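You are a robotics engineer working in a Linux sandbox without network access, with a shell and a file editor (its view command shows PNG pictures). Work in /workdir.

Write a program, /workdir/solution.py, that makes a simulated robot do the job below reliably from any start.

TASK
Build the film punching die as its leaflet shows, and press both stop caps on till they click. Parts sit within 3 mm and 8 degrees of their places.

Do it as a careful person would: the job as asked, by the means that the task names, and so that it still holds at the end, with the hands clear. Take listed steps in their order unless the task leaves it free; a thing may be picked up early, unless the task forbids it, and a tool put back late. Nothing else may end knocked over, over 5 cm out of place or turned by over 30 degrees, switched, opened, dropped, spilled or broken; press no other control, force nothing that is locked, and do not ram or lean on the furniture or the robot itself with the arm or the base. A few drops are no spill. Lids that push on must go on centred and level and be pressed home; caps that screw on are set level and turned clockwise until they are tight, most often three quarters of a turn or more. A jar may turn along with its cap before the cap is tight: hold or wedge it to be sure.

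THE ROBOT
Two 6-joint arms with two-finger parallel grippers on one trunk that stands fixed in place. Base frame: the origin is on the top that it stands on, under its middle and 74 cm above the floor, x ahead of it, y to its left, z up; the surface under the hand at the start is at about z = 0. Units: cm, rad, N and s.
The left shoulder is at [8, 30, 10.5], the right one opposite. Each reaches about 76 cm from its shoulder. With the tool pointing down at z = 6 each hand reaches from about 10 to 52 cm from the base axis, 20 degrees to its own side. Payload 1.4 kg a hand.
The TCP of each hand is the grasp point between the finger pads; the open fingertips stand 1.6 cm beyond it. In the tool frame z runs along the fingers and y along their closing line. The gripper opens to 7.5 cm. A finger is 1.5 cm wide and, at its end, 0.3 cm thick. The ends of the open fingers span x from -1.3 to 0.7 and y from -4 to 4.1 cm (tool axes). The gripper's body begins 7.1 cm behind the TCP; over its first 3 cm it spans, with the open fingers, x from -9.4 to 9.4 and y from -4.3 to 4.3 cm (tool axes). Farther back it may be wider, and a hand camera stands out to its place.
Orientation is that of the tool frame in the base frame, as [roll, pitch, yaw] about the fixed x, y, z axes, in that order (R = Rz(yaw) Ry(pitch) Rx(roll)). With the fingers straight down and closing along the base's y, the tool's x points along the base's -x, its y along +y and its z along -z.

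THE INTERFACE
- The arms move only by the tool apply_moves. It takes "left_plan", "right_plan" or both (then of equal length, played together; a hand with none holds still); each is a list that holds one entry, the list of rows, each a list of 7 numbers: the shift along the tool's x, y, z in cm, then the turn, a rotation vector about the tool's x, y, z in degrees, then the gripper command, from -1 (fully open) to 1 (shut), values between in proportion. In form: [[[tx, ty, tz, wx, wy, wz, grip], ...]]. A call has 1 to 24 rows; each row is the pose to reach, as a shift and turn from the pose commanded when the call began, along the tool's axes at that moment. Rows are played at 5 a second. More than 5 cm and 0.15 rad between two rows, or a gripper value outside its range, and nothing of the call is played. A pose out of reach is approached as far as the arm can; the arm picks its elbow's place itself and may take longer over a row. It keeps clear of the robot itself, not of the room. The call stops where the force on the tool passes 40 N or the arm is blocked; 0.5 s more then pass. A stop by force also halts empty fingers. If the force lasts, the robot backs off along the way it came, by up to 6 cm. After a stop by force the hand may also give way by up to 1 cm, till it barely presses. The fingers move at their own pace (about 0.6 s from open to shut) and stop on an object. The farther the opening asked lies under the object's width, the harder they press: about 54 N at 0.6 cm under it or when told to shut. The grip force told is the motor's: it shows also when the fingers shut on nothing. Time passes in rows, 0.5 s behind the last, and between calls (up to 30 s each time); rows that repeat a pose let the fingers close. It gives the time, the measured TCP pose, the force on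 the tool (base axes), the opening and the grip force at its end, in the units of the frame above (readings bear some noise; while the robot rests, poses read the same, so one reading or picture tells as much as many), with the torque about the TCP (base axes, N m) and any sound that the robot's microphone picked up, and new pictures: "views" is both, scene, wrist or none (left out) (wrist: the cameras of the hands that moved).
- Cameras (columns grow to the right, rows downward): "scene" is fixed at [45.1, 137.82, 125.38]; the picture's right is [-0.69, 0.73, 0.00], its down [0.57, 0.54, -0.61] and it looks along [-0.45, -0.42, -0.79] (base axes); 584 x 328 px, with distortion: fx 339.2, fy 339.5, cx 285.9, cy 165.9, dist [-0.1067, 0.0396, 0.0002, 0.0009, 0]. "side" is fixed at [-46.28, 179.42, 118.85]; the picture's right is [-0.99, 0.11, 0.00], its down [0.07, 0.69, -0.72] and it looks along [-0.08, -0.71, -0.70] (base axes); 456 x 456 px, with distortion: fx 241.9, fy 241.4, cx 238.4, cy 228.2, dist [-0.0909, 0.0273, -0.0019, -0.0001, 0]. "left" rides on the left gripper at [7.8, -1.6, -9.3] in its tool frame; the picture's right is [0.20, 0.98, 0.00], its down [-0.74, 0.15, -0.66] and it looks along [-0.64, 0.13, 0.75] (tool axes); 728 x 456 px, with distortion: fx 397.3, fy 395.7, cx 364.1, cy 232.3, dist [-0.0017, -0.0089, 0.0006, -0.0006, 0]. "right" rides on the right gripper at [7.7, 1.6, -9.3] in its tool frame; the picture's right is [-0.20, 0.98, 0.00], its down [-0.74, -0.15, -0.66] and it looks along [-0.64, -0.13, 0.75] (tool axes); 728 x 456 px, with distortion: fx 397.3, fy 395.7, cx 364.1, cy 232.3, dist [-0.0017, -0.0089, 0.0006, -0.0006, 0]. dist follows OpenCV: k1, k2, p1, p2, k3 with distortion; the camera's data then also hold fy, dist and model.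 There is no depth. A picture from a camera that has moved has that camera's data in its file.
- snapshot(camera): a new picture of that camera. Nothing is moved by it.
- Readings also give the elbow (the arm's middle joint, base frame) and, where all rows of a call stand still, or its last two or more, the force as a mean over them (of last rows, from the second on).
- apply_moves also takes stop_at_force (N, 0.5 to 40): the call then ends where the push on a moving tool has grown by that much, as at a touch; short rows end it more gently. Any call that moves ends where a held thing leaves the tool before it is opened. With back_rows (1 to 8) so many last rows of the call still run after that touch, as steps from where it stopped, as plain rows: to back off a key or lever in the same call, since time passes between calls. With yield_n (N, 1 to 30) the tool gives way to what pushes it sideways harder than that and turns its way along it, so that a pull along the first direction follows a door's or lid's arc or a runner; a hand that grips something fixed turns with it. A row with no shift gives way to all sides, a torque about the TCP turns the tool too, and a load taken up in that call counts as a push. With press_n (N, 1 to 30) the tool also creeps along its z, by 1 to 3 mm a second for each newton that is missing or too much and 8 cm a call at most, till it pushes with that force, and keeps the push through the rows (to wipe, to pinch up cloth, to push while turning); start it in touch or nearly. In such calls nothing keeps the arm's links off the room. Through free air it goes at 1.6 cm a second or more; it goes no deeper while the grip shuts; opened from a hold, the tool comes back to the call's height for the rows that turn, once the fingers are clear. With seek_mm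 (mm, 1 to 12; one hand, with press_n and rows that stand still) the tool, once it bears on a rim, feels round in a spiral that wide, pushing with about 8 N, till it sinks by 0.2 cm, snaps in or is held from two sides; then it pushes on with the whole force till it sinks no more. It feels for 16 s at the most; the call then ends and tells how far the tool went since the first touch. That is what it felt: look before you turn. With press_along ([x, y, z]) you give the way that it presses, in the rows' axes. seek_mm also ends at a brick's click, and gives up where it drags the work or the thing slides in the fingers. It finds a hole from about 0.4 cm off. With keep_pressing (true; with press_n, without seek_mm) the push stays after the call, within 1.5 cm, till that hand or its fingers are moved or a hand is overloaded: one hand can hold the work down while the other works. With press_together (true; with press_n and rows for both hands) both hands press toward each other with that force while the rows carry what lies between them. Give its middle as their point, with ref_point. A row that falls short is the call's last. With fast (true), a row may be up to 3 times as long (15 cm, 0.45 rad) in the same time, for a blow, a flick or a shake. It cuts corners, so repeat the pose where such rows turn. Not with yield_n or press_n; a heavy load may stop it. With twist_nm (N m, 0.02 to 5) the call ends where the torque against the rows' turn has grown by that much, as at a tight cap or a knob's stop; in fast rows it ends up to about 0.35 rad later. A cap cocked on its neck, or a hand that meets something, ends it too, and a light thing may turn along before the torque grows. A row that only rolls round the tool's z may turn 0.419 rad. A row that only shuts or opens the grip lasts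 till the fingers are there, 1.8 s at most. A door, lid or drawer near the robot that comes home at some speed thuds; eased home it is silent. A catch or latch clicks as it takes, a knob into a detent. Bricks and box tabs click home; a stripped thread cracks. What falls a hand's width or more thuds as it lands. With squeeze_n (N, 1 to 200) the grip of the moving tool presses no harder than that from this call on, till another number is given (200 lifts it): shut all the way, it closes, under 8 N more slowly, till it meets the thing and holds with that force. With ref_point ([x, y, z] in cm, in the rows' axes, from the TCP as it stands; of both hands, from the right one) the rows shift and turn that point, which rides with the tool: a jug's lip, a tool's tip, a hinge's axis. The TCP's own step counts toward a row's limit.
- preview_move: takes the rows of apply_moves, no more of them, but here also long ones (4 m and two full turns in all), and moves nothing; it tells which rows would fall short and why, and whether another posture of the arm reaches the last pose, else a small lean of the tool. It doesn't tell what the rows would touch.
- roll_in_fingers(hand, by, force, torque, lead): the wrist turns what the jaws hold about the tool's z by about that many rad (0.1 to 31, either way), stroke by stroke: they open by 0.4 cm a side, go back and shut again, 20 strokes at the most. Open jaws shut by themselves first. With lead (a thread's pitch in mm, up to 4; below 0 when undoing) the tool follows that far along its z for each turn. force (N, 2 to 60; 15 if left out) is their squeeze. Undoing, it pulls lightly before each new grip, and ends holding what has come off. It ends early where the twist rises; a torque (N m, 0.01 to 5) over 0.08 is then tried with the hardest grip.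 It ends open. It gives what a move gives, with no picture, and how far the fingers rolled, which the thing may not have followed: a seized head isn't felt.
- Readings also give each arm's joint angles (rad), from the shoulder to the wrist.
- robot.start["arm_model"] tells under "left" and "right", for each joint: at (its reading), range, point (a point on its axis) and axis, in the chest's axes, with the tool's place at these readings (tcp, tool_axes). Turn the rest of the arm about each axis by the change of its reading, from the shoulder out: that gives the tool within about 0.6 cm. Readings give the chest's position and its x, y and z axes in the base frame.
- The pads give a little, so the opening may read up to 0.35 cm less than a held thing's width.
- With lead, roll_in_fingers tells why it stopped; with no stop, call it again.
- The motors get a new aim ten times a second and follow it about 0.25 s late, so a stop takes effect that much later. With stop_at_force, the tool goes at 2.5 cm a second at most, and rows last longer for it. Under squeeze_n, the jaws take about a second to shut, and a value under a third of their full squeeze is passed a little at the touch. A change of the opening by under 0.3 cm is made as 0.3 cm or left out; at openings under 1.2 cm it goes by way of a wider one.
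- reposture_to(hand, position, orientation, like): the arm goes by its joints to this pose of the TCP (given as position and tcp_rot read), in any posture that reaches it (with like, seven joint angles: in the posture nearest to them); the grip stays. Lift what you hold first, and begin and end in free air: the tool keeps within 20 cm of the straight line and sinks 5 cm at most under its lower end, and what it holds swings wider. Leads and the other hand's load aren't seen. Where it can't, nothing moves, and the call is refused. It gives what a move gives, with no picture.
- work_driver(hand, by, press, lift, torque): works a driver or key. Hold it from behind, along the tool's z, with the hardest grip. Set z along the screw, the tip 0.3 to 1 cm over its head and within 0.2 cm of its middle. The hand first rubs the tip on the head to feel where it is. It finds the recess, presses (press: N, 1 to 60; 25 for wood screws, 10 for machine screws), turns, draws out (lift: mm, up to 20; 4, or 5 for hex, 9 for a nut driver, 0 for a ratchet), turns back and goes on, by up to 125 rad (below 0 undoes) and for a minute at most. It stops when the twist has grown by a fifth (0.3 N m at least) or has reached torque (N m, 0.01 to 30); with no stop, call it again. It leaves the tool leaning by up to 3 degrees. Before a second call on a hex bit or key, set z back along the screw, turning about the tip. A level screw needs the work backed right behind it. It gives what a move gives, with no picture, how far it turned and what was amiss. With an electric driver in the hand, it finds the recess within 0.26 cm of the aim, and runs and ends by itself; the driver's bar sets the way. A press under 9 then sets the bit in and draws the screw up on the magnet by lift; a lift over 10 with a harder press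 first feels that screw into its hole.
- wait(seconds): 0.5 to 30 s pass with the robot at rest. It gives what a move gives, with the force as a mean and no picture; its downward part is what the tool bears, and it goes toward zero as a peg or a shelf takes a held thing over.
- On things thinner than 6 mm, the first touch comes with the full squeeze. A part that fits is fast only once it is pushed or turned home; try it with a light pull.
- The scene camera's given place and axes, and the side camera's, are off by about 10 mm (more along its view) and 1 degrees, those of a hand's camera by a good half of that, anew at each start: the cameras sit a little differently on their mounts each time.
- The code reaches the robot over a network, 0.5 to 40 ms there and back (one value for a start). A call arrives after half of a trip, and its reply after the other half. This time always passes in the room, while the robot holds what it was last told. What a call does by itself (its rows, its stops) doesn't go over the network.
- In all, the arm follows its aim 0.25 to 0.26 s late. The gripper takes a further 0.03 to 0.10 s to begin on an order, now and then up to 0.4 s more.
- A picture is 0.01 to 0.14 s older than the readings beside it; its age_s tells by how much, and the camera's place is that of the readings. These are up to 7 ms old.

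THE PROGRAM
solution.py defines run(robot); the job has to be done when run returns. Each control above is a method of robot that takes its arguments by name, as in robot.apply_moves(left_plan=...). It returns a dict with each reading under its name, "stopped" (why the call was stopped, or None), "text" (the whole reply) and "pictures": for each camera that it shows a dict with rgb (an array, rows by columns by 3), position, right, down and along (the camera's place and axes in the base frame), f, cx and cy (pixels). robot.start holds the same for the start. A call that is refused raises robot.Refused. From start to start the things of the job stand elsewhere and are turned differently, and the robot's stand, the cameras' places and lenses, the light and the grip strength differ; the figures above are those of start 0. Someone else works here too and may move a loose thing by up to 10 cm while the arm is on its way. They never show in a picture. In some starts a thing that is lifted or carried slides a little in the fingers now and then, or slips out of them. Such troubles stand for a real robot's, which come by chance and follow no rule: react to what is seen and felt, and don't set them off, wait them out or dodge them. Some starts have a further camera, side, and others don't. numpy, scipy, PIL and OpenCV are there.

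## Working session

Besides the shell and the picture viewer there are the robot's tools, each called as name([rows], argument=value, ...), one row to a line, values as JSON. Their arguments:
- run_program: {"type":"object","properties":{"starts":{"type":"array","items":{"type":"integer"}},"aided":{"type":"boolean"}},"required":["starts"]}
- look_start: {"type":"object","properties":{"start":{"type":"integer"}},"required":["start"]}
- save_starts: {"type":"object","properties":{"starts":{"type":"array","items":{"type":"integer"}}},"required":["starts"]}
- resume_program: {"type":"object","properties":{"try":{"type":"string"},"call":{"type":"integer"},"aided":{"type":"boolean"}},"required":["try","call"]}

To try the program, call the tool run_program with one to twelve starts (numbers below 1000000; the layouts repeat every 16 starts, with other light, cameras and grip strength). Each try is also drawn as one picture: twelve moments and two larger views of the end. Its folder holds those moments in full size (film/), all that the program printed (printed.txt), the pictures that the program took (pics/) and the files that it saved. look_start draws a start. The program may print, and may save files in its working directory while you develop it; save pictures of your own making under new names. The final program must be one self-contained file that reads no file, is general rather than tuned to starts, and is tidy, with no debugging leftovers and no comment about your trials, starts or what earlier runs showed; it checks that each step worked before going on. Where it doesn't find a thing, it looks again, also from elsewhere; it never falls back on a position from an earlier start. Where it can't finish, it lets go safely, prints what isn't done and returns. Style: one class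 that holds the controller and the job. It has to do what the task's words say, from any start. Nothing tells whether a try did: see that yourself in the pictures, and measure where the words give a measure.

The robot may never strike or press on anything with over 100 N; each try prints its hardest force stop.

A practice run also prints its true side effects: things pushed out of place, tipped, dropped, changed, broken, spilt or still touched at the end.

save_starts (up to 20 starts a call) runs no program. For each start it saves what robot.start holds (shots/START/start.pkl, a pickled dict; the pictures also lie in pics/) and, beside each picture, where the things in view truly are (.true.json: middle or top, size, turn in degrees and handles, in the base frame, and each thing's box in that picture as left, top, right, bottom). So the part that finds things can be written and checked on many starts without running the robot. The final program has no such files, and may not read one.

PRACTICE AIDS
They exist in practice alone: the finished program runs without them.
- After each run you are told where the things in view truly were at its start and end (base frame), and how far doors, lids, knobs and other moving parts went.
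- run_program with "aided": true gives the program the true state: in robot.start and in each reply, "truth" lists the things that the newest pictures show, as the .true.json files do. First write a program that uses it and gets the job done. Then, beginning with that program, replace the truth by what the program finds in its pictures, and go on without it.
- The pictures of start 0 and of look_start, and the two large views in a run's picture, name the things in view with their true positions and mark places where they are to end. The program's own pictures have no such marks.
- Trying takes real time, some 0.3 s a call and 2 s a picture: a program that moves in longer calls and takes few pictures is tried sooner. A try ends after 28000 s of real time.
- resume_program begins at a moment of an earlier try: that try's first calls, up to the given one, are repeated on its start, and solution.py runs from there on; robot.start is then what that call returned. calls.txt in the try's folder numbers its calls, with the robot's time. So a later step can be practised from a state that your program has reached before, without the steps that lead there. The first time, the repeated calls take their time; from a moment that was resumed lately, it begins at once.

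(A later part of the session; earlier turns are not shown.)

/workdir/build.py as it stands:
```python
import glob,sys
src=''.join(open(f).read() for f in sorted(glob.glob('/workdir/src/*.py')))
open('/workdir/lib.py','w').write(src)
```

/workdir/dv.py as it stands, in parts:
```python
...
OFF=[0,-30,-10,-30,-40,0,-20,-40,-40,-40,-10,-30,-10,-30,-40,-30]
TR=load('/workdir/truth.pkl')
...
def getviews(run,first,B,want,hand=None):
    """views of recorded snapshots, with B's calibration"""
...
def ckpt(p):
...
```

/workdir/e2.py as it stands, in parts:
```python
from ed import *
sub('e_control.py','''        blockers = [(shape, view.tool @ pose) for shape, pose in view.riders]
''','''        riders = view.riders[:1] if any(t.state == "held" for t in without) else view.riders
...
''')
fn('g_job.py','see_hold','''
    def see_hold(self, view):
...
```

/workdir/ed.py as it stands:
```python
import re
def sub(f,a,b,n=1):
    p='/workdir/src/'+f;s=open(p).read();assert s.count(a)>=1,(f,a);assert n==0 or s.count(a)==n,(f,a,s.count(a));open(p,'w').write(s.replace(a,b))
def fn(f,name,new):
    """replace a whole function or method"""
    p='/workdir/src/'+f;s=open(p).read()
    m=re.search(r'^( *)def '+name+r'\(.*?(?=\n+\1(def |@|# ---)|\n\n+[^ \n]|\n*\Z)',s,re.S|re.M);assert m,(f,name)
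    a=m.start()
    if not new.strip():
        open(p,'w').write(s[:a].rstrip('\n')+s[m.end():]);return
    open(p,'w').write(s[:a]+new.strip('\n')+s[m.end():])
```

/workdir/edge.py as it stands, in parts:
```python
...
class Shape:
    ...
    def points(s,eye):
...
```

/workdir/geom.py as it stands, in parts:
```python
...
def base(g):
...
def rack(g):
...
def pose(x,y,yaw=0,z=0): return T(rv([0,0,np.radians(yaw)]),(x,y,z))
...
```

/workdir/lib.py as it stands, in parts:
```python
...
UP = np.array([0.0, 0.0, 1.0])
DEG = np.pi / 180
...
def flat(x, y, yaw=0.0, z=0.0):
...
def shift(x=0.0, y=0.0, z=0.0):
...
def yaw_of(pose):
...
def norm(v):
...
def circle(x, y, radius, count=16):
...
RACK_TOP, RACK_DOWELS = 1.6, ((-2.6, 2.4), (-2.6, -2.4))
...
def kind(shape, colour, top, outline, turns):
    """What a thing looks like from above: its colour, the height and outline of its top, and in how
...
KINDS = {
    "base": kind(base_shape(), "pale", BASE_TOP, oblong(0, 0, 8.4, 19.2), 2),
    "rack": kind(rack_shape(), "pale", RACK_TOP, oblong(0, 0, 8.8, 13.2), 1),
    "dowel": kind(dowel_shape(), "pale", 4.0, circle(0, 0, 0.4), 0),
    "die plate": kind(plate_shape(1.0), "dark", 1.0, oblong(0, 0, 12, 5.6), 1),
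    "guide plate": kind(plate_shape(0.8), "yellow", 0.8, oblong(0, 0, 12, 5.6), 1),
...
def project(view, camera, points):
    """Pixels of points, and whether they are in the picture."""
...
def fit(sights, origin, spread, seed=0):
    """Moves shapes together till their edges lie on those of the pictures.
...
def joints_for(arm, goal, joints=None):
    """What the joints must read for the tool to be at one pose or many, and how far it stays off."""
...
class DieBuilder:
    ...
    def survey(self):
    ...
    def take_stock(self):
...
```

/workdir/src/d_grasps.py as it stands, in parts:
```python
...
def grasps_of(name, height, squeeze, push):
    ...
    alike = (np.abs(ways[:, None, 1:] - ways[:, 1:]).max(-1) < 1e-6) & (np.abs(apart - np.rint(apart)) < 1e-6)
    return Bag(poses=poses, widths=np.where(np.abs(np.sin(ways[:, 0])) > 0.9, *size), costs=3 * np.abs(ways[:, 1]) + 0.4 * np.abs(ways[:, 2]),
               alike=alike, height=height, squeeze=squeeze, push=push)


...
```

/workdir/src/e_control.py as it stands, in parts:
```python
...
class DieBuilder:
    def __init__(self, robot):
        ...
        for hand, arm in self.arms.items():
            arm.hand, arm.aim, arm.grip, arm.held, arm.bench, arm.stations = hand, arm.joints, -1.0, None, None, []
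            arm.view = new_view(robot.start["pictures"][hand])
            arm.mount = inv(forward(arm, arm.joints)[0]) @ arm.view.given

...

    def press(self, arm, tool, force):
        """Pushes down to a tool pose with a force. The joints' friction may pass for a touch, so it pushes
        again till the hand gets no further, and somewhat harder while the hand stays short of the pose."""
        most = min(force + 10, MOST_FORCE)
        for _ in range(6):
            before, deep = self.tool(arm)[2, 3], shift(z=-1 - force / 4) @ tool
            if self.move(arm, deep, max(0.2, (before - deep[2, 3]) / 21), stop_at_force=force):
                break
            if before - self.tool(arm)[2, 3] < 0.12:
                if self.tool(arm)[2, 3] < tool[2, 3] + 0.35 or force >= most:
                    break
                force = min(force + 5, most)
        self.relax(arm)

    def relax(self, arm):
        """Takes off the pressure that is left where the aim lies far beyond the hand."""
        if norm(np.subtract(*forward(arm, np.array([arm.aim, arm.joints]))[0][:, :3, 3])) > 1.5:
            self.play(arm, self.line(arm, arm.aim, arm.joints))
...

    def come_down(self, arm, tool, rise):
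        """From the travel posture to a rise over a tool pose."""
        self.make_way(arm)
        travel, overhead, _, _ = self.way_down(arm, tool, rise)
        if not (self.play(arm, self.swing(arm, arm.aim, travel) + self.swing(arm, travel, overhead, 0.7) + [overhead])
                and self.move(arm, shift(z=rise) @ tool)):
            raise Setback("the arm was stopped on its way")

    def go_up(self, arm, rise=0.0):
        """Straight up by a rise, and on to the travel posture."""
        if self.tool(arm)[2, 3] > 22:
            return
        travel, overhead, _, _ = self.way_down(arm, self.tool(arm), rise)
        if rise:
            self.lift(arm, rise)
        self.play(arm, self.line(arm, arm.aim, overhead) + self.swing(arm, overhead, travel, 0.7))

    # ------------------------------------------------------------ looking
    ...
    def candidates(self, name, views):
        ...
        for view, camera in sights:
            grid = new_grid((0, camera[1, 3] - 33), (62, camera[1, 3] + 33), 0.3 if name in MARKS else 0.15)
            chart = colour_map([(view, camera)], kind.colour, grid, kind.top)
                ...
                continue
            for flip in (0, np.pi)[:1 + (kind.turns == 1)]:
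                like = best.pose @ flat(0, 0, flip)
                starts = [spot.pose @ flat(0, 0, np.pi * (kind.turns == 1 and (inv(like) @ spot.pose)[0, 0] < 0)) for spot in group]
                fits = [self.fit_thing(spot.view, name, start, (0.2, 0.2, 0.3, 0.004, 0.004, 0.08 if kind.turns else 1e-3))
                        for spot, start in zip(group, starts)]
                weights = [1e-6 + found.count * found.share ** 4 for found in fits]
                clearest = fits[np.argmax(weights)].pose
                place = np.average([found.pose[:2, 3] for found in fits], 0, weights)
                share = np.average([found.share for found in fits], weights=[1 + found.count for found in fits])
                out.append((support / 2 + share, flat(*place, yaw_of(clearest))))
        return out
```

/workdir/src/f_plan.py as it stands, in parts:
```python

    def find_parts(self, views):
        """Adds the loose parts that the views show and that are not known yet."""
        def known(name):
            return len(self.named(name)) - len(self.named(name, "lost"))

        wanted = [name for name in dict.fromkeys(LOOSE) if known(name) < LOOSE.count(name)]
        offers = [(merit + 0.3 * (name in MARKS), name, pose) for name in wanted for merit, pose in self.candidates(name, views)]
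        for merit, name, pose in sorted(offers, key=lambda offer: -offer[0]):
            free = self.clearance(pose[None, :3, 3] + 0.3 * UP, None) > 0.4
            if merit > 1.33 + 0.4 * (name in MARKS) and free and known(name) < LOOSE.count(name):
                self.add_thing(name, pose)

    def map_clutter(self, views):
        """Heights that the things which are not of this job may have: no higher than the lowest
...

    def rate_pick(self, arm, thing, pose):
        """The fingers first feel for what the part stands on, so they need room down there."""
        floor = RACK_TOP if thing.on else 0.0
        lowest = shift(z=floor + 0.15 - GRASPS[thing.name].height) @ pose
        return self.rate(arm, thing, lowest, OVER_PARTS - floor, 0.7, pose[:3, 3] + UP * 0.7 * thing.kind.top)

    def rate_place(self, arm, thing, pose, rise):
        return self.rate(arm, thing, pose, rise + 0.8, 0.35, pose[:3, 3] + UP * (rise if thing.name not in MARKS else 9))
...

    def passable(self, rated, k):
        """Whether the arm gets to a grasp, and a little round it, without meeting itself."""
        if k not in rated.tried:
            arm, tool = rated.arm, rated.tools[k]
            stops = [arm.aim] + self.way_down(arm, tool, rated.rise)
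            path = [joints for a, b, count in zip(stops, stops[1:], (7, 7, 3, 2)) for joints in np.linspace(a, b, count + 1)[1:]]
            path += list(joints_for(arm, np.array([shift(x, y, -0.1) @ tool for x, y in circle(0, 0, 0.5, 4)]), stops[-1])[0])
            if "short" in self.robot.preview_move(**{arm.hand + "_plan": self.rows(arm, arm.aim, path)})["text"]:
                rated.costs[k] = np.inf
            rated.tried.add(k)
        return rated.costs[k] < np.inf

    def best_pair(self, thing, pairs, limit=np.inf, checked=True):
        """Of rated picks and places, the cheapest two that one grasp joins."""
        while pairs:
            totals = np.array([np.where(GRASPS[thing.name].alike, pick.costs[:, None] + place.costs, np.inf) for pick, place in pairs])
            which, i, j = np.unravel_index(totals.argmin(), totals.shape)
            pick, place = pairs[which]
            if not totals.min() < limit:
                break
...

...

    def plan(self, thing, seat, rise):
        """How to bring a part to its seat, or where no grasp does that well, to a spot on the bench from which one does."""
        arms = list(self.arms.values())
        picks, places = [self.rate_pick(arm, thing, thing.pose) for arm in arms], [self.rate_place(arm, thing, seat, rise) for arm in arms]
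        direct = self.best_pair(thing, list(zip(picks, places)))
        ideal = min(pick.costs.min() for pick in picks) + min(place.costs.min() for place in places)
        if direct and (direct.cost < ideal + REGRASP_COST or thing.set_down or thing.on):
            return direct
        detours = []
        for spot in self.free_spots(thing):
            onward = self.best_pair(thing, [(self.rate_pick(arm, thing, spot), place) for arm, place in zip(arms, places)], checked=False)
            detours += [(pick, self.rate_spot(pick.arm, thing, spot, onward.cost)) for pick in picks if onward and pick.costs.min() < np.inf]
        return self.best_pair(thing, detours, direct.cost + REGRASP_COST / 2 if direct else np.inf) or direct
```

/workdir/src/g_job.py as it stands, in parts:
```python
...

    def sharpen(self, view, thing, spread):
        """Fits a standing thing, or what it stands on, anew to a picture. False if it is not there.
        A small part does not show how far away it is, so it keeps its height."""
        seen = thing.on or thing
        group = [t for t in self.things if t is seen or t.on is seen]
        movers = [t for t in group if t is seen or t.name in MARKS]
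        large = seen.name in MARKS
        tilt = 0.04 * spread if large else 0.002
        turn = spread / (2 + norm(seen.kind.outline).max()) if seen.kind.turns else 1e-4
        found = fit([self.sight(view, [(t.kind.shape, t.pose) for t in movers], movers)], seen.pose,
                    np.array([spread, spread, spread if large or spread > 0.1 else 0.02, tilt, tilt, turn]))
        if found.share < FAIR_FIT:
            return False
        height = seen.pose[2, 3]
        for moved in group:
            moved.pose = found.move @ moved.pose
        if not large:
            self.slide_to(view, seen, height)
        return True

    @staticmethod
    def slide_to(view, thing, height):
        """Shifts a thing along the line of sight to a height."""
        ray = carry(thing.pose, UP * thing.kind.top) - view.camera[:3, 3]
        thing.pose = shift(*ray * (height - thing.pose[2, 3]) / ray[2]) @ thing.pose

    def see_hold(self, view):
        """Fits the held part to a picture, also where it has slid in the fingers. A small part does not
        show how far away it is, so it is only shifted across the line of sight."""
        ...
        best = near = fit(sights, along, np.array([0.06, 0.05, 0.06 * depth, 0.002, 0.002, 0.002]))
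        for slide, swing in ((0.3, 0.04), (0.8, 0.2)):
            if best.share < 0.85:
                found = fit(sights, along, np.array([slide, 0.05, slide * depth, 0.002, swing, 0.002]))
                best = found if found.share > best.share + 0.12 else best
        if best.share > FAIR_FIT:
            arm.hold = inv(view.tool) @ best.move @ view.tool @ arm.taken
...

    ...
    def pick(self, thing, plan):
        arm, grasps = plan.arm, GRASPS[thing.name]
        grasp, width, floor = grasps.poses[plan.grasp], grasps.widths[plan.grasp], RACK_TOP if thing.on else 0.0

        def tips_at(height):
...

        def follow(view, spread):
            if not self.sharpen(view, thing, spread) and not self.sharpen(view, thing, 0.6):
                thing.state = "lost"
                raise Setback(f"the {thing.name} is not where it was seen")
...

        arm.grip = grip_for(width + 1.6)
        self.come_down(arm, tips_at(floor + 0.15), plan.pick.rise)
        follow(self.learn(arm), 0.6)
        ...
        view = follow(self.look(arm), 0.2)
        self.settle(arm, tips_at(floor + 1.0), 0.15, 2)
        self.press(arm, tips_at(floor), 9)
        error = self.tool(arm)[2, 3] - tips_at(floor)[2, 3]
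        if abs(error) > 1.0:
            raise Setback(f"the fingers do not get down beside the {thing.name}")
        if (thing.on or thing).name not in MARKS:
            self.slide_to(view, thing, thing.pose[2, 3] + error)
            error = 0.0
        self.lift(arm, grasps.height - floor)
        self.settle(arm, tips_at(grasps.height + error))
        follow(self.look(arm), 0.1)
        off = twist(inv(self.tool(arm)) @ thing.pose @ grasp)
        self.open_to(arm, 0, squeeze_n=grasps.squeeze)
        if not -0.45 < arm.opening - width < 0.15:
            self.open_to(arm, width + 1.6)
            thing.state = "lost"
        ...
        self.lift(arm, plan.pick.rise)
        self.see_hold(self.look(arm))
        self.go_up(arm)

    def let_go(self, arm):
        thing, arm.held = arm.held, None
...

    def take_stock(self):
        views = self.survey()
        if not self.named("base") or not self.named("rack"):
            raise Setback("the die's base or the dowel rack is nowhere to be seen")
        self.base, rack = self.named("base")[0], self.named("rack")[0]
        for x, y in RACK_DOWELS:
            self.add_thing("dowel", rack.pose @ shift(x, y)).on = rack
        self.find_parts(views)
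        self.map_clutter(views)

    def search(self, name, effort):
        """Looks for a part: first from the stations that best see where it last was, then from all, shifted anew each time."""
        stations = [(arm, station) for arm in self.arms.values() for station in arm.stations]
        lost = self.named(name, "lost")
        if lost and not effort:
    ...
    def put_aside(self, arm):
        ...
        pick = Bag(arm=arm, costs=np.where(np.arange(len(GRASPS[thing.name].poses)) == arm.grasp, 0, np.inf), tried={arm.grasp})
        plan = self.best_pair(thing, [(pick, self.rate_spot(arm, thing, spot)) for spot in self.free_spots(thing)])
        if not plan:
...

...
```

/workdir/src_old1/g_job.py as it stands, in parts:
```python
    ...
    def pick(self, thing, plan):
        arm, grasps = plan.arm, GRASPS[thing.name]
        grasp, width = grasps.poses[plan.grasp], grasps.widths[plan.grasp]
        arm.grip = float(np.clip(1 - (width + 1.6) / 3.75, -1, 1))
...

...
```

View /workdir/v/a.png

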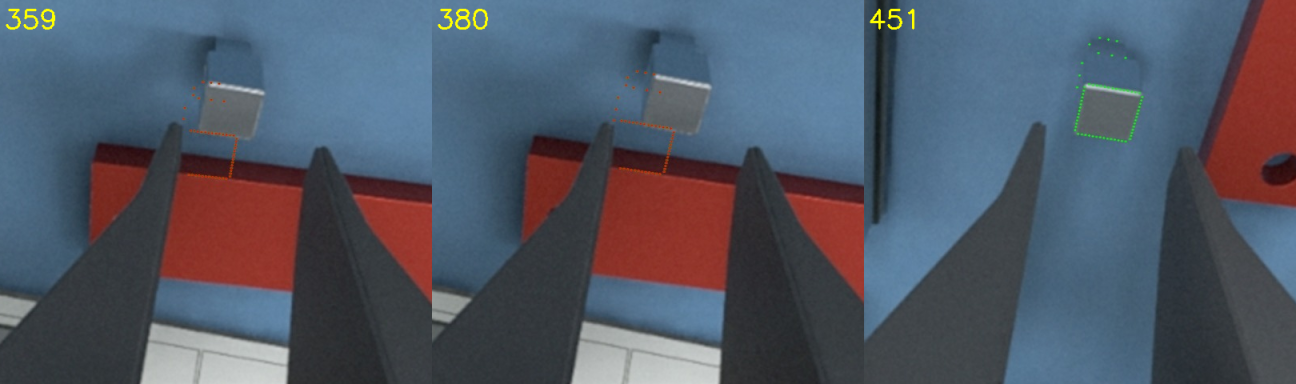

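```bash
cd /workdir; cat > e3.py <<'E'
from ed import *
# --- sharpen with several starts
fn('g_job.py','sharpen','''
    def sharpen(self, view, thing, spread):
        """Fits a standing thing, or what it stands on, anew to a picture. False if it is not there.
        A small part does not show how far away it is, so it keeps its height."""
        seen = thing.on or thing
        group = [t for t in self.things if t is seen or t.on is seen]
        movers = [t for t in group if t is seen or t.name in MARKS]
        large = seen.name in MARKS
        tilt = 0.04 * spread if large else 0.002
        turn = spread / (2 + norm(seen.kind.outline).max()) if seen.kind.turns else 1e-4
        spreads = np.array([spread, spread, spread if large or spread > 0.1 else 0.02, tilt, tilt, turn])
        best = None
        for x, y in spread * np.vstack([(0, 0), circle(0, 0, 1.2, 6), circle(0, 0, 2.4, 10)]):
            start = shift(x, y)
            found = fit([self.sight(view, [(t.kind.shape, start @ t.pose) for t in movers], movers)], start @ seen.pose, spreads)
            if best is None or found.share > best.share + 0.06:
                best, move = found, found.move @ start
            if best.share > GOOD_FIT or spread < 0.3:
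                break
        if best.share < FAIR_FIT:
            return False
        height = seen.pose[2, 3]
        for moved in group:
            moved.pose = move @ moved.pose
        if not large:
            self.slide_to(view, seen, height)
        return True
''')
sub('g_job.py','''        for slide, swing in ((0.3, 0.04), (0.8, 0.2)):
            if best.share < 0.85:
                found = fit(sights, along, np.array([slide, 0.05, slide * depth, 0.002, swing, 0.002]))
                best = found if found.share > best.share + 0.12 else best
''','''        for slide, swing in ((0.3, 0.03), (0.6, 0.08)):
            if best.share < 0.85:
                found = fit(sights, along, np.array([slide, 0.05, slide * depth, 0.002, swing, 0.002]))
                best = found if found.share > best.share + 0.1 + abs(found.x[4]) else best
''')
sub('g_job.py','''            if not self.sharpen(view, thing, spread) and not self.sharpen(view, thing, 0.6):
''','''            if not any(self.sharpen(view, thing, wide) for wide in sorted({spread, 0.6})):
''')
sub('g_job.py','''        self.settle(arm, tips_at(floor + 1.0), 0.15, 2)
        self.press(arm, tips_at(floor), 9)
        error = self.tool(arm)[2, 3] - tips_at(floor)[2, 3]
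        if abs(error) > 1.0:
            raise Setback(f"the fingers do not get down beside the {thing.name}")
        if (thing.on or thing).name not in MARKS:
            self.slide_to(view, thing, thing.pose[2, 3] + error)
            error = 0.0
        self.lift(arm, grasps.height - floor)
        self.settle(arm, tips_at(grasps.height + error))
''','''        if (thing.on or thing).name not in MARKS:
            self.settle(arm, tips_at(1.0), 0.15, 2)
            touched = self.press(arm, tips_at(0), 9)
            error = self.tool(arm)[2, 3] - tips_at(0)[2, 3]
            if touched and abs(error) > 1.5:
                raise Setback(f"the fingers do not get down beside the {thing.name}")
            self.slide_to(view, thing, thing.pose[2, 3] + error * touched)
            self.lift(arm, grasps.height)
        self.settle(arm, tips_at(grasps.height))
''')
sub('g_job.py','''        self.see_hold(self.look(arm))
        self.go_up(arm)

    def let_go''','''        self.go_up(arm)

    def let_go''')
sub('g_job.py',''', grasps.widths[plan.grasp], RACK_TOP if thing.on else 0.0
''',''', grasps.widths[plan.grasp]
''')
sub('g_job.py','grasp, width, floor = ','grasp, width = ')
sub('g_job.py','self.come_down(arm, tips_at(floor + 0.15), plan.pick.rise)','self.come_down(arm, plan.pick.tools[plan.grasp], plan.pick.rise)')
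fn('e_control.py','press','''
    def press(self, arm, tool, force):
        """Pushes down to a tool pose with a force. The joints' friction may pass for a touch, so it pushes again
        till the hand gets no further, and somewhat harder while the hand stays short of the pose. True if it met something."""
        most = min(force + 10, MOST_FORCE)
        for _ in range(6):
            before, deep = self.tool(arm)[2, 3], shift(z=-1 - force / 4) @ tool
            if self.move(arm, deep, max(0.2, (before - deep[2, 3]) / 21), stop_at_force=force):
                break
            if before - self.tool(arm)[2, 3] < 0.12:
                if self.tool(arm)[2, 3] < tool[2, 3] + 0.35 or force >= most:
                    break
                force = min(force + 5, most)
        met = "force" in (self.reply["stopped"] or "")
        self.relax(arm)
        return met
''')
fn('e_control.py','come_down','''
    def come_down(self, arm, tool, rise):
        """From the travel posture to a rise over a tool pose."""
        self.make_way(arm)
        travel, overhead, near, _ = self.way_down(arm, tool, rise)
        arm.is_down = True
        if not self.play(arm, self.swing(arm, arm.aim, travel) + self.swing(arm, travel, overhead, 0.7) + self.swing(arm, overhead, near, 0.4) + [near]):
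            raise Setback("the arm was stopped on its way")
        self.move(arm, shift(z=rise) @ tool)
''')
fn('e_control.py','go_up','''
    def go_up(self, arm, rise=0.0):
        """Straight up by a rise, and on to the travel posture."""
        if arm.is_down:
            travel, overhead, _, _ = self.way_down(arm, self.tool(arm), rise)
            if rise and self.tool(arm)[2, 3] < 14:
                self.lift(arm, rise)
            arm.is_down = not self.play(arm, self.swing(arm, arm.aim, overhead, 0.4) + self.swing(arm, overhead, travel, 0.7))
''')
sub('e_control.py','''arm.bench, arm.stations = hand, arm.joints, -1.0, None, None, []
''','''arm.bench, arm.stations = hand, arm.joints, -1.0, None, None, []
            arm.is_down = False
''')
sub('d_grasps.py','costs=3 * np.abs(ways[:, 1]) + 0.4','costs=np.abs(ways[:, 1]) * (3 + 3 * (ways[:, 1] < 0) * (not long)) + 0.4')
fn('f_plan.py','passable','''
    def passable(self, rated, k):
        """Whether the arm gets to a grasp without meeting itself; with little room to spare, it costs more."""
        if k in rated.tried:
            return True
        rated.tried.add(k)
        arm, tool = rated.arm, rated.tools[k]
        stops = [arm.aim] + self.way_down(arm, tool, rated.rise)
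        path = [joints for a, b, count in zip(stops, stops[1:], (5, 6, 3, 2)) for joints in np.linspace(a, b, count + 1)[1:]]
        for room, more in ((1.2, 2.5), (0.4, np.inf)):
            around = joints_for(arm, np.array([shift(x, y, -room / 2) @ tool for x, y in circle(0, 0, room, 6)]), stops[-1])[0]
            if "short" not in self.robot.preview_move(**{arm.hand + "_plan": self.rows(arm, arm.aim, path + list(around))})["text"]:
                return room > 1
            rated.costs[k] += more
        return False
''')
fn('f_plan.py','plan','''
    def plan(self, thing, seat, rise):
        """How to bring a part to its seat, or where no grasp does that well, to a spot on the bench from which one does."""
        arms = list(self.arms.values())
        picks, places = [self.rate_pick(arm, thing, thing.pose) for arm in arms], [self.rate_place(arm, thing, seat, rise) for arm in arms]
        direct = self.best_pair(thing, list(zip(picks, places)))
        ideal = min(pick.costs.min() for pick in picks) + min(place.costs.min() for place in places)
        if direct and (direct.cost < ideal + REGRASP_COST or thing.set_down or thing.on):
            return direct
        ways = [Bag(there=[(pick, self.rate_spot(pick.arm, thing, spot)) for pick in picks if pick.costs.min() < np.inf],
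                    onward=[(self.rate_pick(arm, thing, spot), place) for arm, place in zip(arms, places)]) for spot in self.free_spots(thing)]

        def cost(way, checked=False):
            legs = [self.best_pair(thing, pairs, checked) for pairs in (way.there, way.onward)]
            return sum(leg.cost for leg in legs) if all(legs) else np.inf

        while ways:
            way = min(ways, key=cost)
            hoped = cost(way)
            if not hoped < (direct.cost + REGRASP_COST / 2 if direct else np.inf):
                break
            if cost(way, True) <= hoped:
                return self.best_pair(thing, way.there)
        return direct
''')
sub('f_plan.py','def best_pair(self, thing, pairs, limit=np.inf, checked=True):','def best_pair(self, thing, pairs, checked=True):')
sub('f_plan.py','if not totals.min() < limit:','if totals.min() == np.inf:')
fn('f_plan.py','rate_spot','''
    def rate_spot(self, arm, thing, spot):
        rated = self.rate_place(arm, thing, spot, OVER_PARTS - 0.8)
        rated.spot = spot
        return rated
''')
fn('f_plan.py','rate_pick','''
    def rate_pick(self, arm, thing, pose):
        """Beside a small part the fingers first feel for the bench, so they need room down there."""
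        tips = GRASPS[thing.name].height if (thing.on or thing).name in MARKS else 0.15
        lowest = shift(z=tips - GRASPS[thing.name].height) @ pose
        return self.rate(arm, thing, lowest, OVER_PARTS - tips, 0.7, pose[:3, 3] + UP * 0.7 * thing.kind.top)
''')
E
python3 e3.py; python3 build.py; grep -n "spot_marks\|colour_map" src/*.py | cut -c1-140
```

```text
src/c_vision.py:158:def colour_map(sights, colour, grid, z):
src/e_control.py:255:    def spot_marks(self, views):
src/e_control.py:262:                chart = colour_map([self.labelled(view)], kind.colour, grid, kind.top)
src/e_control.py:284:        return colour_map([self.labelled(v) for v in views], "bench", new_grid(place - 6, place + 6, 0.5), 0).mean() > 
src/e_control.py:295:            self.spot_marks(own)
src/e_control.py:301:                self.spot_marks(own[len(SWEEP):])
src/e_control.py:322:            chart = colour_map([(view, camera)], kind.colour, grid, kind.top)
src/e_control.py:334:            if support < 0.6 or sample(colour_map(sights, "bench", grid, 0.5), (around - grid.low) / grid.cell).mean() 
```

```bash
cd /workdir; cat > e4.py <<'E'
from ed import *
fn('c_vision.py','colour_map','''
def colour_map(sights, colour, grid, z, glare=0.0):
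    """From 1, where all views that see a cell show this colour, to -1; 0 where none sees it.
    Glare makes any colour pale, so pale may be given a part of a vote."""
    worth = np.zeros((len(COLOURS) + 1, 2), np.float32)
    worth[1:, 1], worth[COLOURS.index("pale") + 1, 0], worth[COLOURS.index(colour) + 1, 0] = 1, glare, 1
    total = sum(from_above(view, camera, worth[view.labels], grid, z) for view, camera in sights)
    return (2 * total[..., 0] - total[..., 1]) / np.maximum(total[..., 1], 1)
''')
fn('e_control.py','spot_marks','''
    def spot_marks(self, views, names=MARKS):
        """Seeks large things in each view by itself. A plate that was dropped may lie aslant on something."""
        spotted = []
        for view in views:
            self.settle_view(view)
            grid = new_grid((0, view.camera[1, 3] - 36), (60, view.camera[1, 3] + 36), 0.4)
            for name in names:
                kind = KINDS[name]
                chart = colour_map([self.labelled(view)], kind.colour, grid, kind.top, 0.55)
                fits = [self.fit_thing(view, name, flat(x, y, yaw + flip), (0.5, 0.5, 1.2, 0.06, 0.06, 0.04), self.things)
                        for _, x, y, yaw in find_outline(chart, grid, kind.outline, kind.turns, 2, 1.05) for flip in (0, np.pi)[:3 - kind.turns]]
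                found = max(fits, key=lambda f: f.share * (f.count > 90), default=None)
                if found and found.share > GOOD_FIT + 0.03 and found.count > 90:
                    spotted.append(Bag(view=view, name=name, share=found.share, pose=found.pose))
        for spot in sorted(spotted, key=lambda spot: -spot.share):
            present = [t for t in self.things if t.state != "lost"]
            thing = next((t for t in present if t.name == spot.name), None)
            pose = nearest_alike(spot.name, spot.pose, thing.pose if thing else np.eye(4))
            if any(t is not thing and t.state == "loose" and norm(t.pose[:2, 3] - pose[:2, 3]) < 2.5 for t in present):
                continue
            thing = thing or self.add_thing(spot.name, flat(*pose[:2, 3], yaw_of(pose)), "fixed" if spot.name in MARKS[:2] else "loose")
            if self.base and (pose[2, 3] > 0.8 or pose[2, 2] < np.cos(5 * DEG)):
                thing.pose, thing.mark = pose, None
            elif thing.mark:
                self.note_sighting(spot.view, thing, self.fit_thing(spot.view, spot.name, pose, (0.05, 0.05, 0.1, 0.005, 0.005, 0.005), self.things))
''')
fn('f_plan.py','find_parts','''
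    def find_parts(self, views):
        """Adds the loose parts that the views show and that are not known yet."""
        def missing(name):
            return len(self.named(name)) - len(self.named(name, "lost")) < LOOSE.count(name)

        wanted = list(filter(missing, dict.fromkeys(LOOSE)))
        self.spot_marks(views, [name for name in wanted if name in MARKS])
        offers = [(merit, name, pose) for name in wanted if name not in MARKS for merit, pose in self.candidates(name, views)]
        for merit, name, pose in sorted(offers, key=lambda offer: -offer[0]):
            if merit > 1.33 and missing(name) and self.clearance(pose[None, :3, 3] + 0.3 * UP, None) > 0.4:
                self.add_thing(name, pose)
''')
sub('e_control.py','0.3 if name in MARKS else 0.15)','0.15)')
sub('e_control.py','''            for flip in (0, np.pi)[:1 + (kind.turns == 1)]:
                like = best.pose @ flat(0, 0, flip)
                starts = [spot.pose @ flat(0, 0, np.pi * (kind.turns == 1 and (inv(like) @ spot.pose)[0, 0] < 0)) for spot in group]
                fits = [self.fit_thing(spot.view, name, start, (0.2, 0.2, 0.3, 0.004, 0.004, 0.08 if kind.turns else 1e-3))
                        for spot, start in zip(group, starts)]
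                weights = [1e-6 + found.count * found.share ** 4 for found in fits]
                clearest = fits[np.argmax(weights)].pose
                place = np.average([found.pose[:2, 3] for found in fits], 0, weights)
                share = np.average([found.share for found in fits], weights=[1 + found.count for found in fits])
                out.append((support / 2 + share, flat(*place, yaw_of(clearest))))
''','''            fits = [self.fit_thing(spot.view, name, spot.pose, (0.2, 0.2, 0.3, 0.004, 0.004, 0.08 if kind.turns else 1e-3)) for spot in group]
            weights = [1e-6 + found.count * found.share ** 4 for found in fits]
            place = np.average([found.pose[:2, 3] for found in fits], 0, weights)
            share = np.average([found.share for found in fits], weights=[1 + found.count for found in fits])
            out.append((support / 2 + share, flat(*place, yaw_of(fits[np.argmax(weights)].pose))))
''')
E
python3 e4.py; cat > t5.py <<'E'
from dv import *
for run,ck,want in(('022_start20',2,range(145,156)),('022_start29',2,range(373,384))):
    B=ckpt(f'runs/{run}/ck_{ck}.pkl');V=getviews(run,0,B,set(want))
    B.named('die plate')[0].state='lost'
    B.find_parts(list(V.values()));print([(t.name,t.state,t.pose[:3,3],round(yaw_of(t.pose)/DEG)) for t in B.named('die plate')])
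E
python3 t5.py; cat t2.py
```

```text
[('die plate', 'lost', array([36.73, 20.7 ,  0.  ]), -154), ('die plate', 'loose', array([29.04, 28.43,  0.  ]), 126)]
[('die plate', 'lost', array([40.85, 21.49,  0.  ]), 130), ('die plate', 'loose', array([31.98, 32.4 ,  0.  ]), 108)]
from dv import *
from rec import *
for run,L in (('014_start7',7),('014_start0',0),('015_start2',2)):
    B=DieBuilder(Replay('runs/'+run));t=time.time()
    V=B.survey();B.base=B.named('base')[0];t1=time.time();c0=B.candidates
    def c(name,views):
        o=c0(name,views);print('  ',name,[(round(float(m),2),p[:2,3].round().tolist()) for m,p in sorted(o,key=lambda a:-a[0])[:5]]);return o
    B.candidates=c;B.find_parts(V);print(run,t1-t,time.time()-t1)
    for th in B.things[2:]:
        print(th.name,th.pose[:2,3],min((norm(th.pose[:2,3]-t['centre'][:2]).round(2),t['name']) for t in TR[L])[1],min(norm(th.pose[:2,3]-t['centre'][:2]).round(2) for t in TR[L]),end='; ')
    print()
```

```bash
cd /workdir; cat > t7.py <<'E'
"""survey test on recorded runs: t7.py RUNPAT"""
from dv import *
from rec import *
import multiprocessing as mp
cv2.setNumThreads(1)
TN={'dowel':'steel dowel','die plate':'black die plate','guide plate':'brass guide plate','spring':'yellow die spring','top plate':'red top plate','cap':'black stop cap'}
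def one(run):
    L=int(run.split('start')[1])%16;B=DieBuilder(Replay(run));c0=B.candidates;offers=[]
    def c(name,views):
        o=c0(name,views);offers.extend((m,name,p) for m,p in o);return o
    B.candidates=c;B.take_stock();G=flat(27.5,40.5+OFF[L])@inv(B.base.pose)
    if abs(yaw_of(G))>1: G=flat(27.5,40.5+OFF[L],np.pi)@inv(B.base.pose)
    def err(name,p): return min([norm((G@p)[:2,3]-t['centre'][:2]) for t in TR[L] if t['name']==TN.get(name,name)]+[99])
    es=[(err(t.name,t.pose),t.name) for t in B.things if t.name in LOOSE]
    miss=[n for n in set(LOOSE) if len(B.named(n))<LOOSE.count(n)]
    good=sorted((m,n) for m,n,p in offers if err(n,p)<1.5);bad=sorted((m,n,(G@p)[:2,3].round().tolist()) for m,n,p in offers if err(n,p)>1.5 and min(norm((G@p)[:2,3]-t['centre'][:2]) for t in TR[L])>1.5)
    return '%s missing %s worst %.2f %s | low %s | false %s'%(run[5:],miss,*max(es),['%.2f %s'%g for g in good[:2]],['%.2f %s %s'%b for b in bad[-1:]])
if __name__=='__main__':
    with mp.Pool(2) as P:
        for r in P.imap(one,sorted(glob.glob('runs/'+sys.argv[1]))): print(r,flush=True)
E
OMP_NUM_THREADS=1 python3 t7.py '022*'
```

```text
022_start18 missing [] worst 0.24 pilot punch | low ['1.38 spring', '1.42 spring'] | false ['1.21 square punch [24.0, -21.0]']
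022_start19 missing [] worst 0.32 window punch | low ['1.38 cap', '1.45 spring'] | false ['1.20 window punch [27.0, -24.0]']
022_start20 missing [] worst 0.19 cap | low ['1.44 pilot punch', '1.57 spring'] | false ['1.27 window punch [13.0, 37.0]']
022_start21 missing [] worst 0.41 spring | low ['1.37 cap', '1.48 spring'] | false ['1.14 square punch [31.0, -26.0]']
022_start22 missing ['spring'] worst 0.27 window punch | low ['1.32 spring', '1.34 cap'] | false ['1.18 window punch [24.0, -24.0]']
022_start23 missing [] worst 0.41 square punch | low ['1.45 spring', '1.47 cap'] | false ['1.25 window punch [13.0, 37.0]']
022_start24 missing ['window punch'] worst 0.12 spring | low ['1.40 spring', '1.62 spring'] | false ['1.32 window punch [13.0, 37.0]']
022_start25 missing [] worst 0.18 cap | low ['1.45 spring', '1.50 spring'] | false ['1.26 window punch [13.0, 37.0]']
022_start26 missing ['cap', 'spring'] worst 0.23 pilot punch | low ['1.28 spring', '1.31 cap'] | false ['1.14 window punch [24.0, -14.0]']
022_start28 missing ['die plate', 'guide plate'] worst 0.29 pilot punch | low ['1.36 spring', '1.57 pilot punch'] | false ['1.25 window punch [24.0, -14.0]']
022_start29 missing [] worst 0.19 spring | low ['1.43 spring', '1.45 cap'] | false ['1.32 pilot punch [30.0, 22.0]']
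022_start30 missing [] worst 0.20 square punch | low ['1.44 cap', '1.51 spring'] | false ['1.38 window punch [25.0, -44.0]']
```

```bash
cd /workdir; cat > t8.py <<'E'
from dv import *
from rec import *
ims=[]
for run,p in(('022_start28',(12,48,0)),('022_start24',(43.2,-33.8,2))):
    B=DieBuilder(Replay('runs/'+run));V=B.survey();print(run,{h:a.stations for h,a in B.arms.items()},[(t.name,t.pose[:2,3]) for t in B.things])
    k=0
    for v in V:
        uv,ok=project(v,v.camera,np.array([p],float))
        if ok[0] and k<4:
            k+=1;B.labelled(v);im=v.rgb[...,::-1].clip(0,255).astype('u1').copy();lab=np.array([(0,0,0),(200,120,0),(255,255,255),(60,60,60),(0,220,220),(0,0,255),(255,0,255)],'u1')[v.labels]
            cv2.circle(im,tuple(uv[0].astype(int)),30,(0,0,255),2);ims.append(cv2.resize(np.hstack([im,lab]),None,fx=.42,fy=.42))
    while k<4: ims.append(0*ims[-1]);k+=1
cv2.imwrite('v/a.png',np.hstack([np.vstack(ims[:4]),np.vstack(ims[4:])]))
E
python3 t8.py
```

```text
022_start28 {'left': [(1, -0.2), (1, 0.4), (1, 0.85), (-1, 1.15), (-1, 0.6), (-1, 0.0)], 'right': [(1, -0.2), (1, 0.4), (1, 0.85), (-1, 1.15), (-1, 0.6), (-1, 0.0)]} [('rack', array([26.45,  9.59])), ('top plate', array([36.54, 20.35])), ('base', array([28.04, 30.05]))]
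022_start24 {'left': [(1, -0.2), (1, 0.4), (1, 0.85), (-1, 1.15), (-1, 0.6), (-1, 0.0)], 'right': [(1, -0.2), (1, 0.4), (1, 0.85), (-1, 1.15), (-1, 0.6), (-1, 0.0)]} [('base', array([27.59,  1.21])), ('guide plate', array([13.44,  4.03])), ('top plate', array([43.64,  5.27])), ('die plate', array([31.86, 20.42])), ('rack', array([ 27.11, -19.31]))]
```

View /workdir/v/a.png

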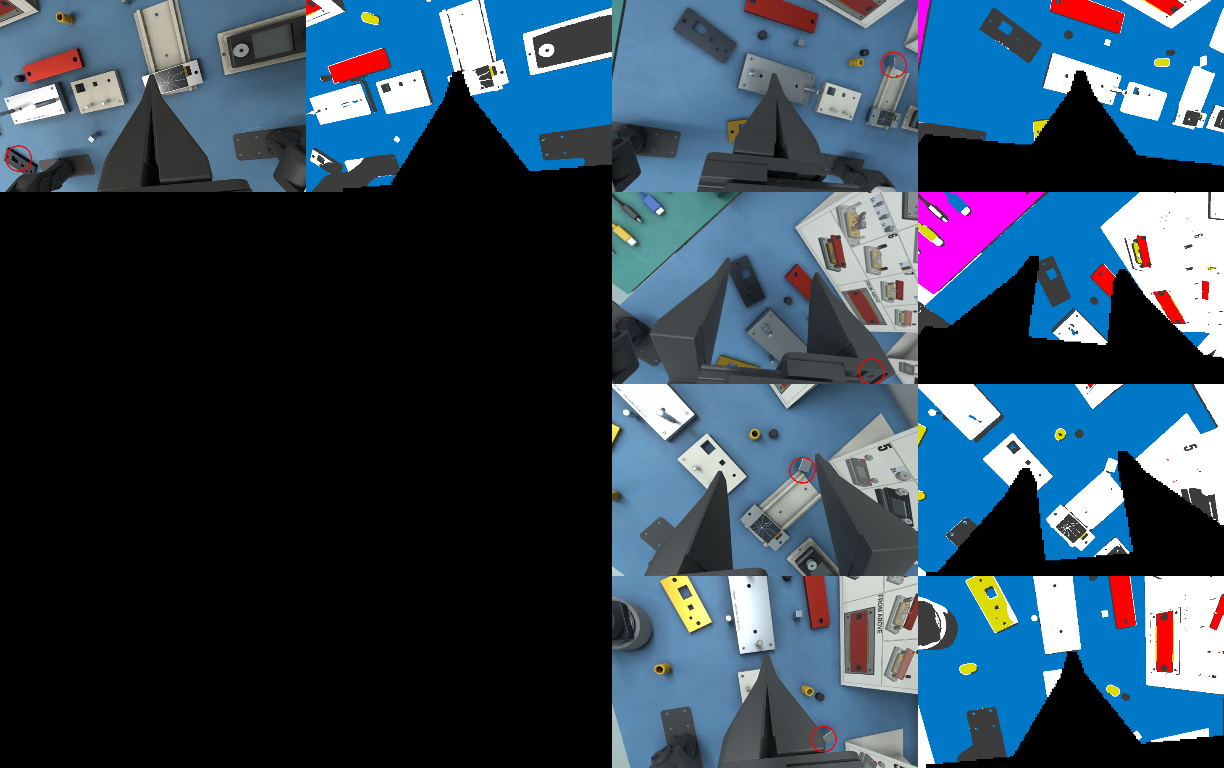

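```bash
cd /workdir; cat > e5.py <<'E'
from ed import *
fn('e_control.py','survey','''
    def survey(self, veer):
        """Looks over the bench with both hands and calibrates them on what they see."""
        views = {}
        for arm in self.arms.values():
            self.play(arm, self.swing(arm, arm.aim, HOME))
        for hand, arm in self.arms.items():
            views[hand] = self.sweep(arm, [(side, min(heading + veer, 1.15)) for side, heading in SWEEP])
            if arm.bench is None:
                self.find_mount(arm, views[hand])
            self.spot_marks(views[hand])
        for hand, arm in self.arms.items():
            if any(np.sign(arm.points[0, 1]) * base.pose[1, 3] > 15 for base in self.named("base")):
                for station in OUTER_SWEEP:
                    if not self.bench_beyond(arm, station, views[hand]):
                        break
                    views[hand] += self.sweep(arm, [station])
                self.spot_marks(views[hand][len(SWEEP):])
        views = sum(views.values(), [])
        if self.sightings:
            self.recalibrate()
            self.sightings = []
            for view in views:
                self.settle_view(view)
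                self.measure_marks(view, 1.5)
            self.recalibrate()
        for view in views:
            self.settle_view(view)
        return views
''')
sub('f_plan.py','merit > 1.33 and','merit > (1.38 if KINDS[name].colour == "pale" else 1.15) and')
fn('g_job.py','take_stock','''
    def take_stock(self):
        for veer in (0, 0.25, 0.12):
            views = self.survey(veer)
            if self.named("base") and self.named("rack"):
                break
        else:
            raise Setback("the die's base or the dowel rack is nowhere to be seen")
        self.base, rack = self.named("base")[0], self.named("rack")[0]
        for x, y in RACK_DOWELS:
            self.add_thing("dowel", rack.pose @ shift(x, y)).on = rack
        self.find_parts(views)
        self.map_clutter(views)
''')
E
python3 e5.py; python3 build.py; sed -n '/def make_way/,/def come_down/p' src/e_control.py
```

```text
    def make_way(self, arm):
        for other in self.arms.values():
            if other is not arm and abs(other.aim[0]) > 0.05:
                self.play(other, self.swing(other, other.aim, HOME))

    def come_down(self, arm, tool, rise):
```

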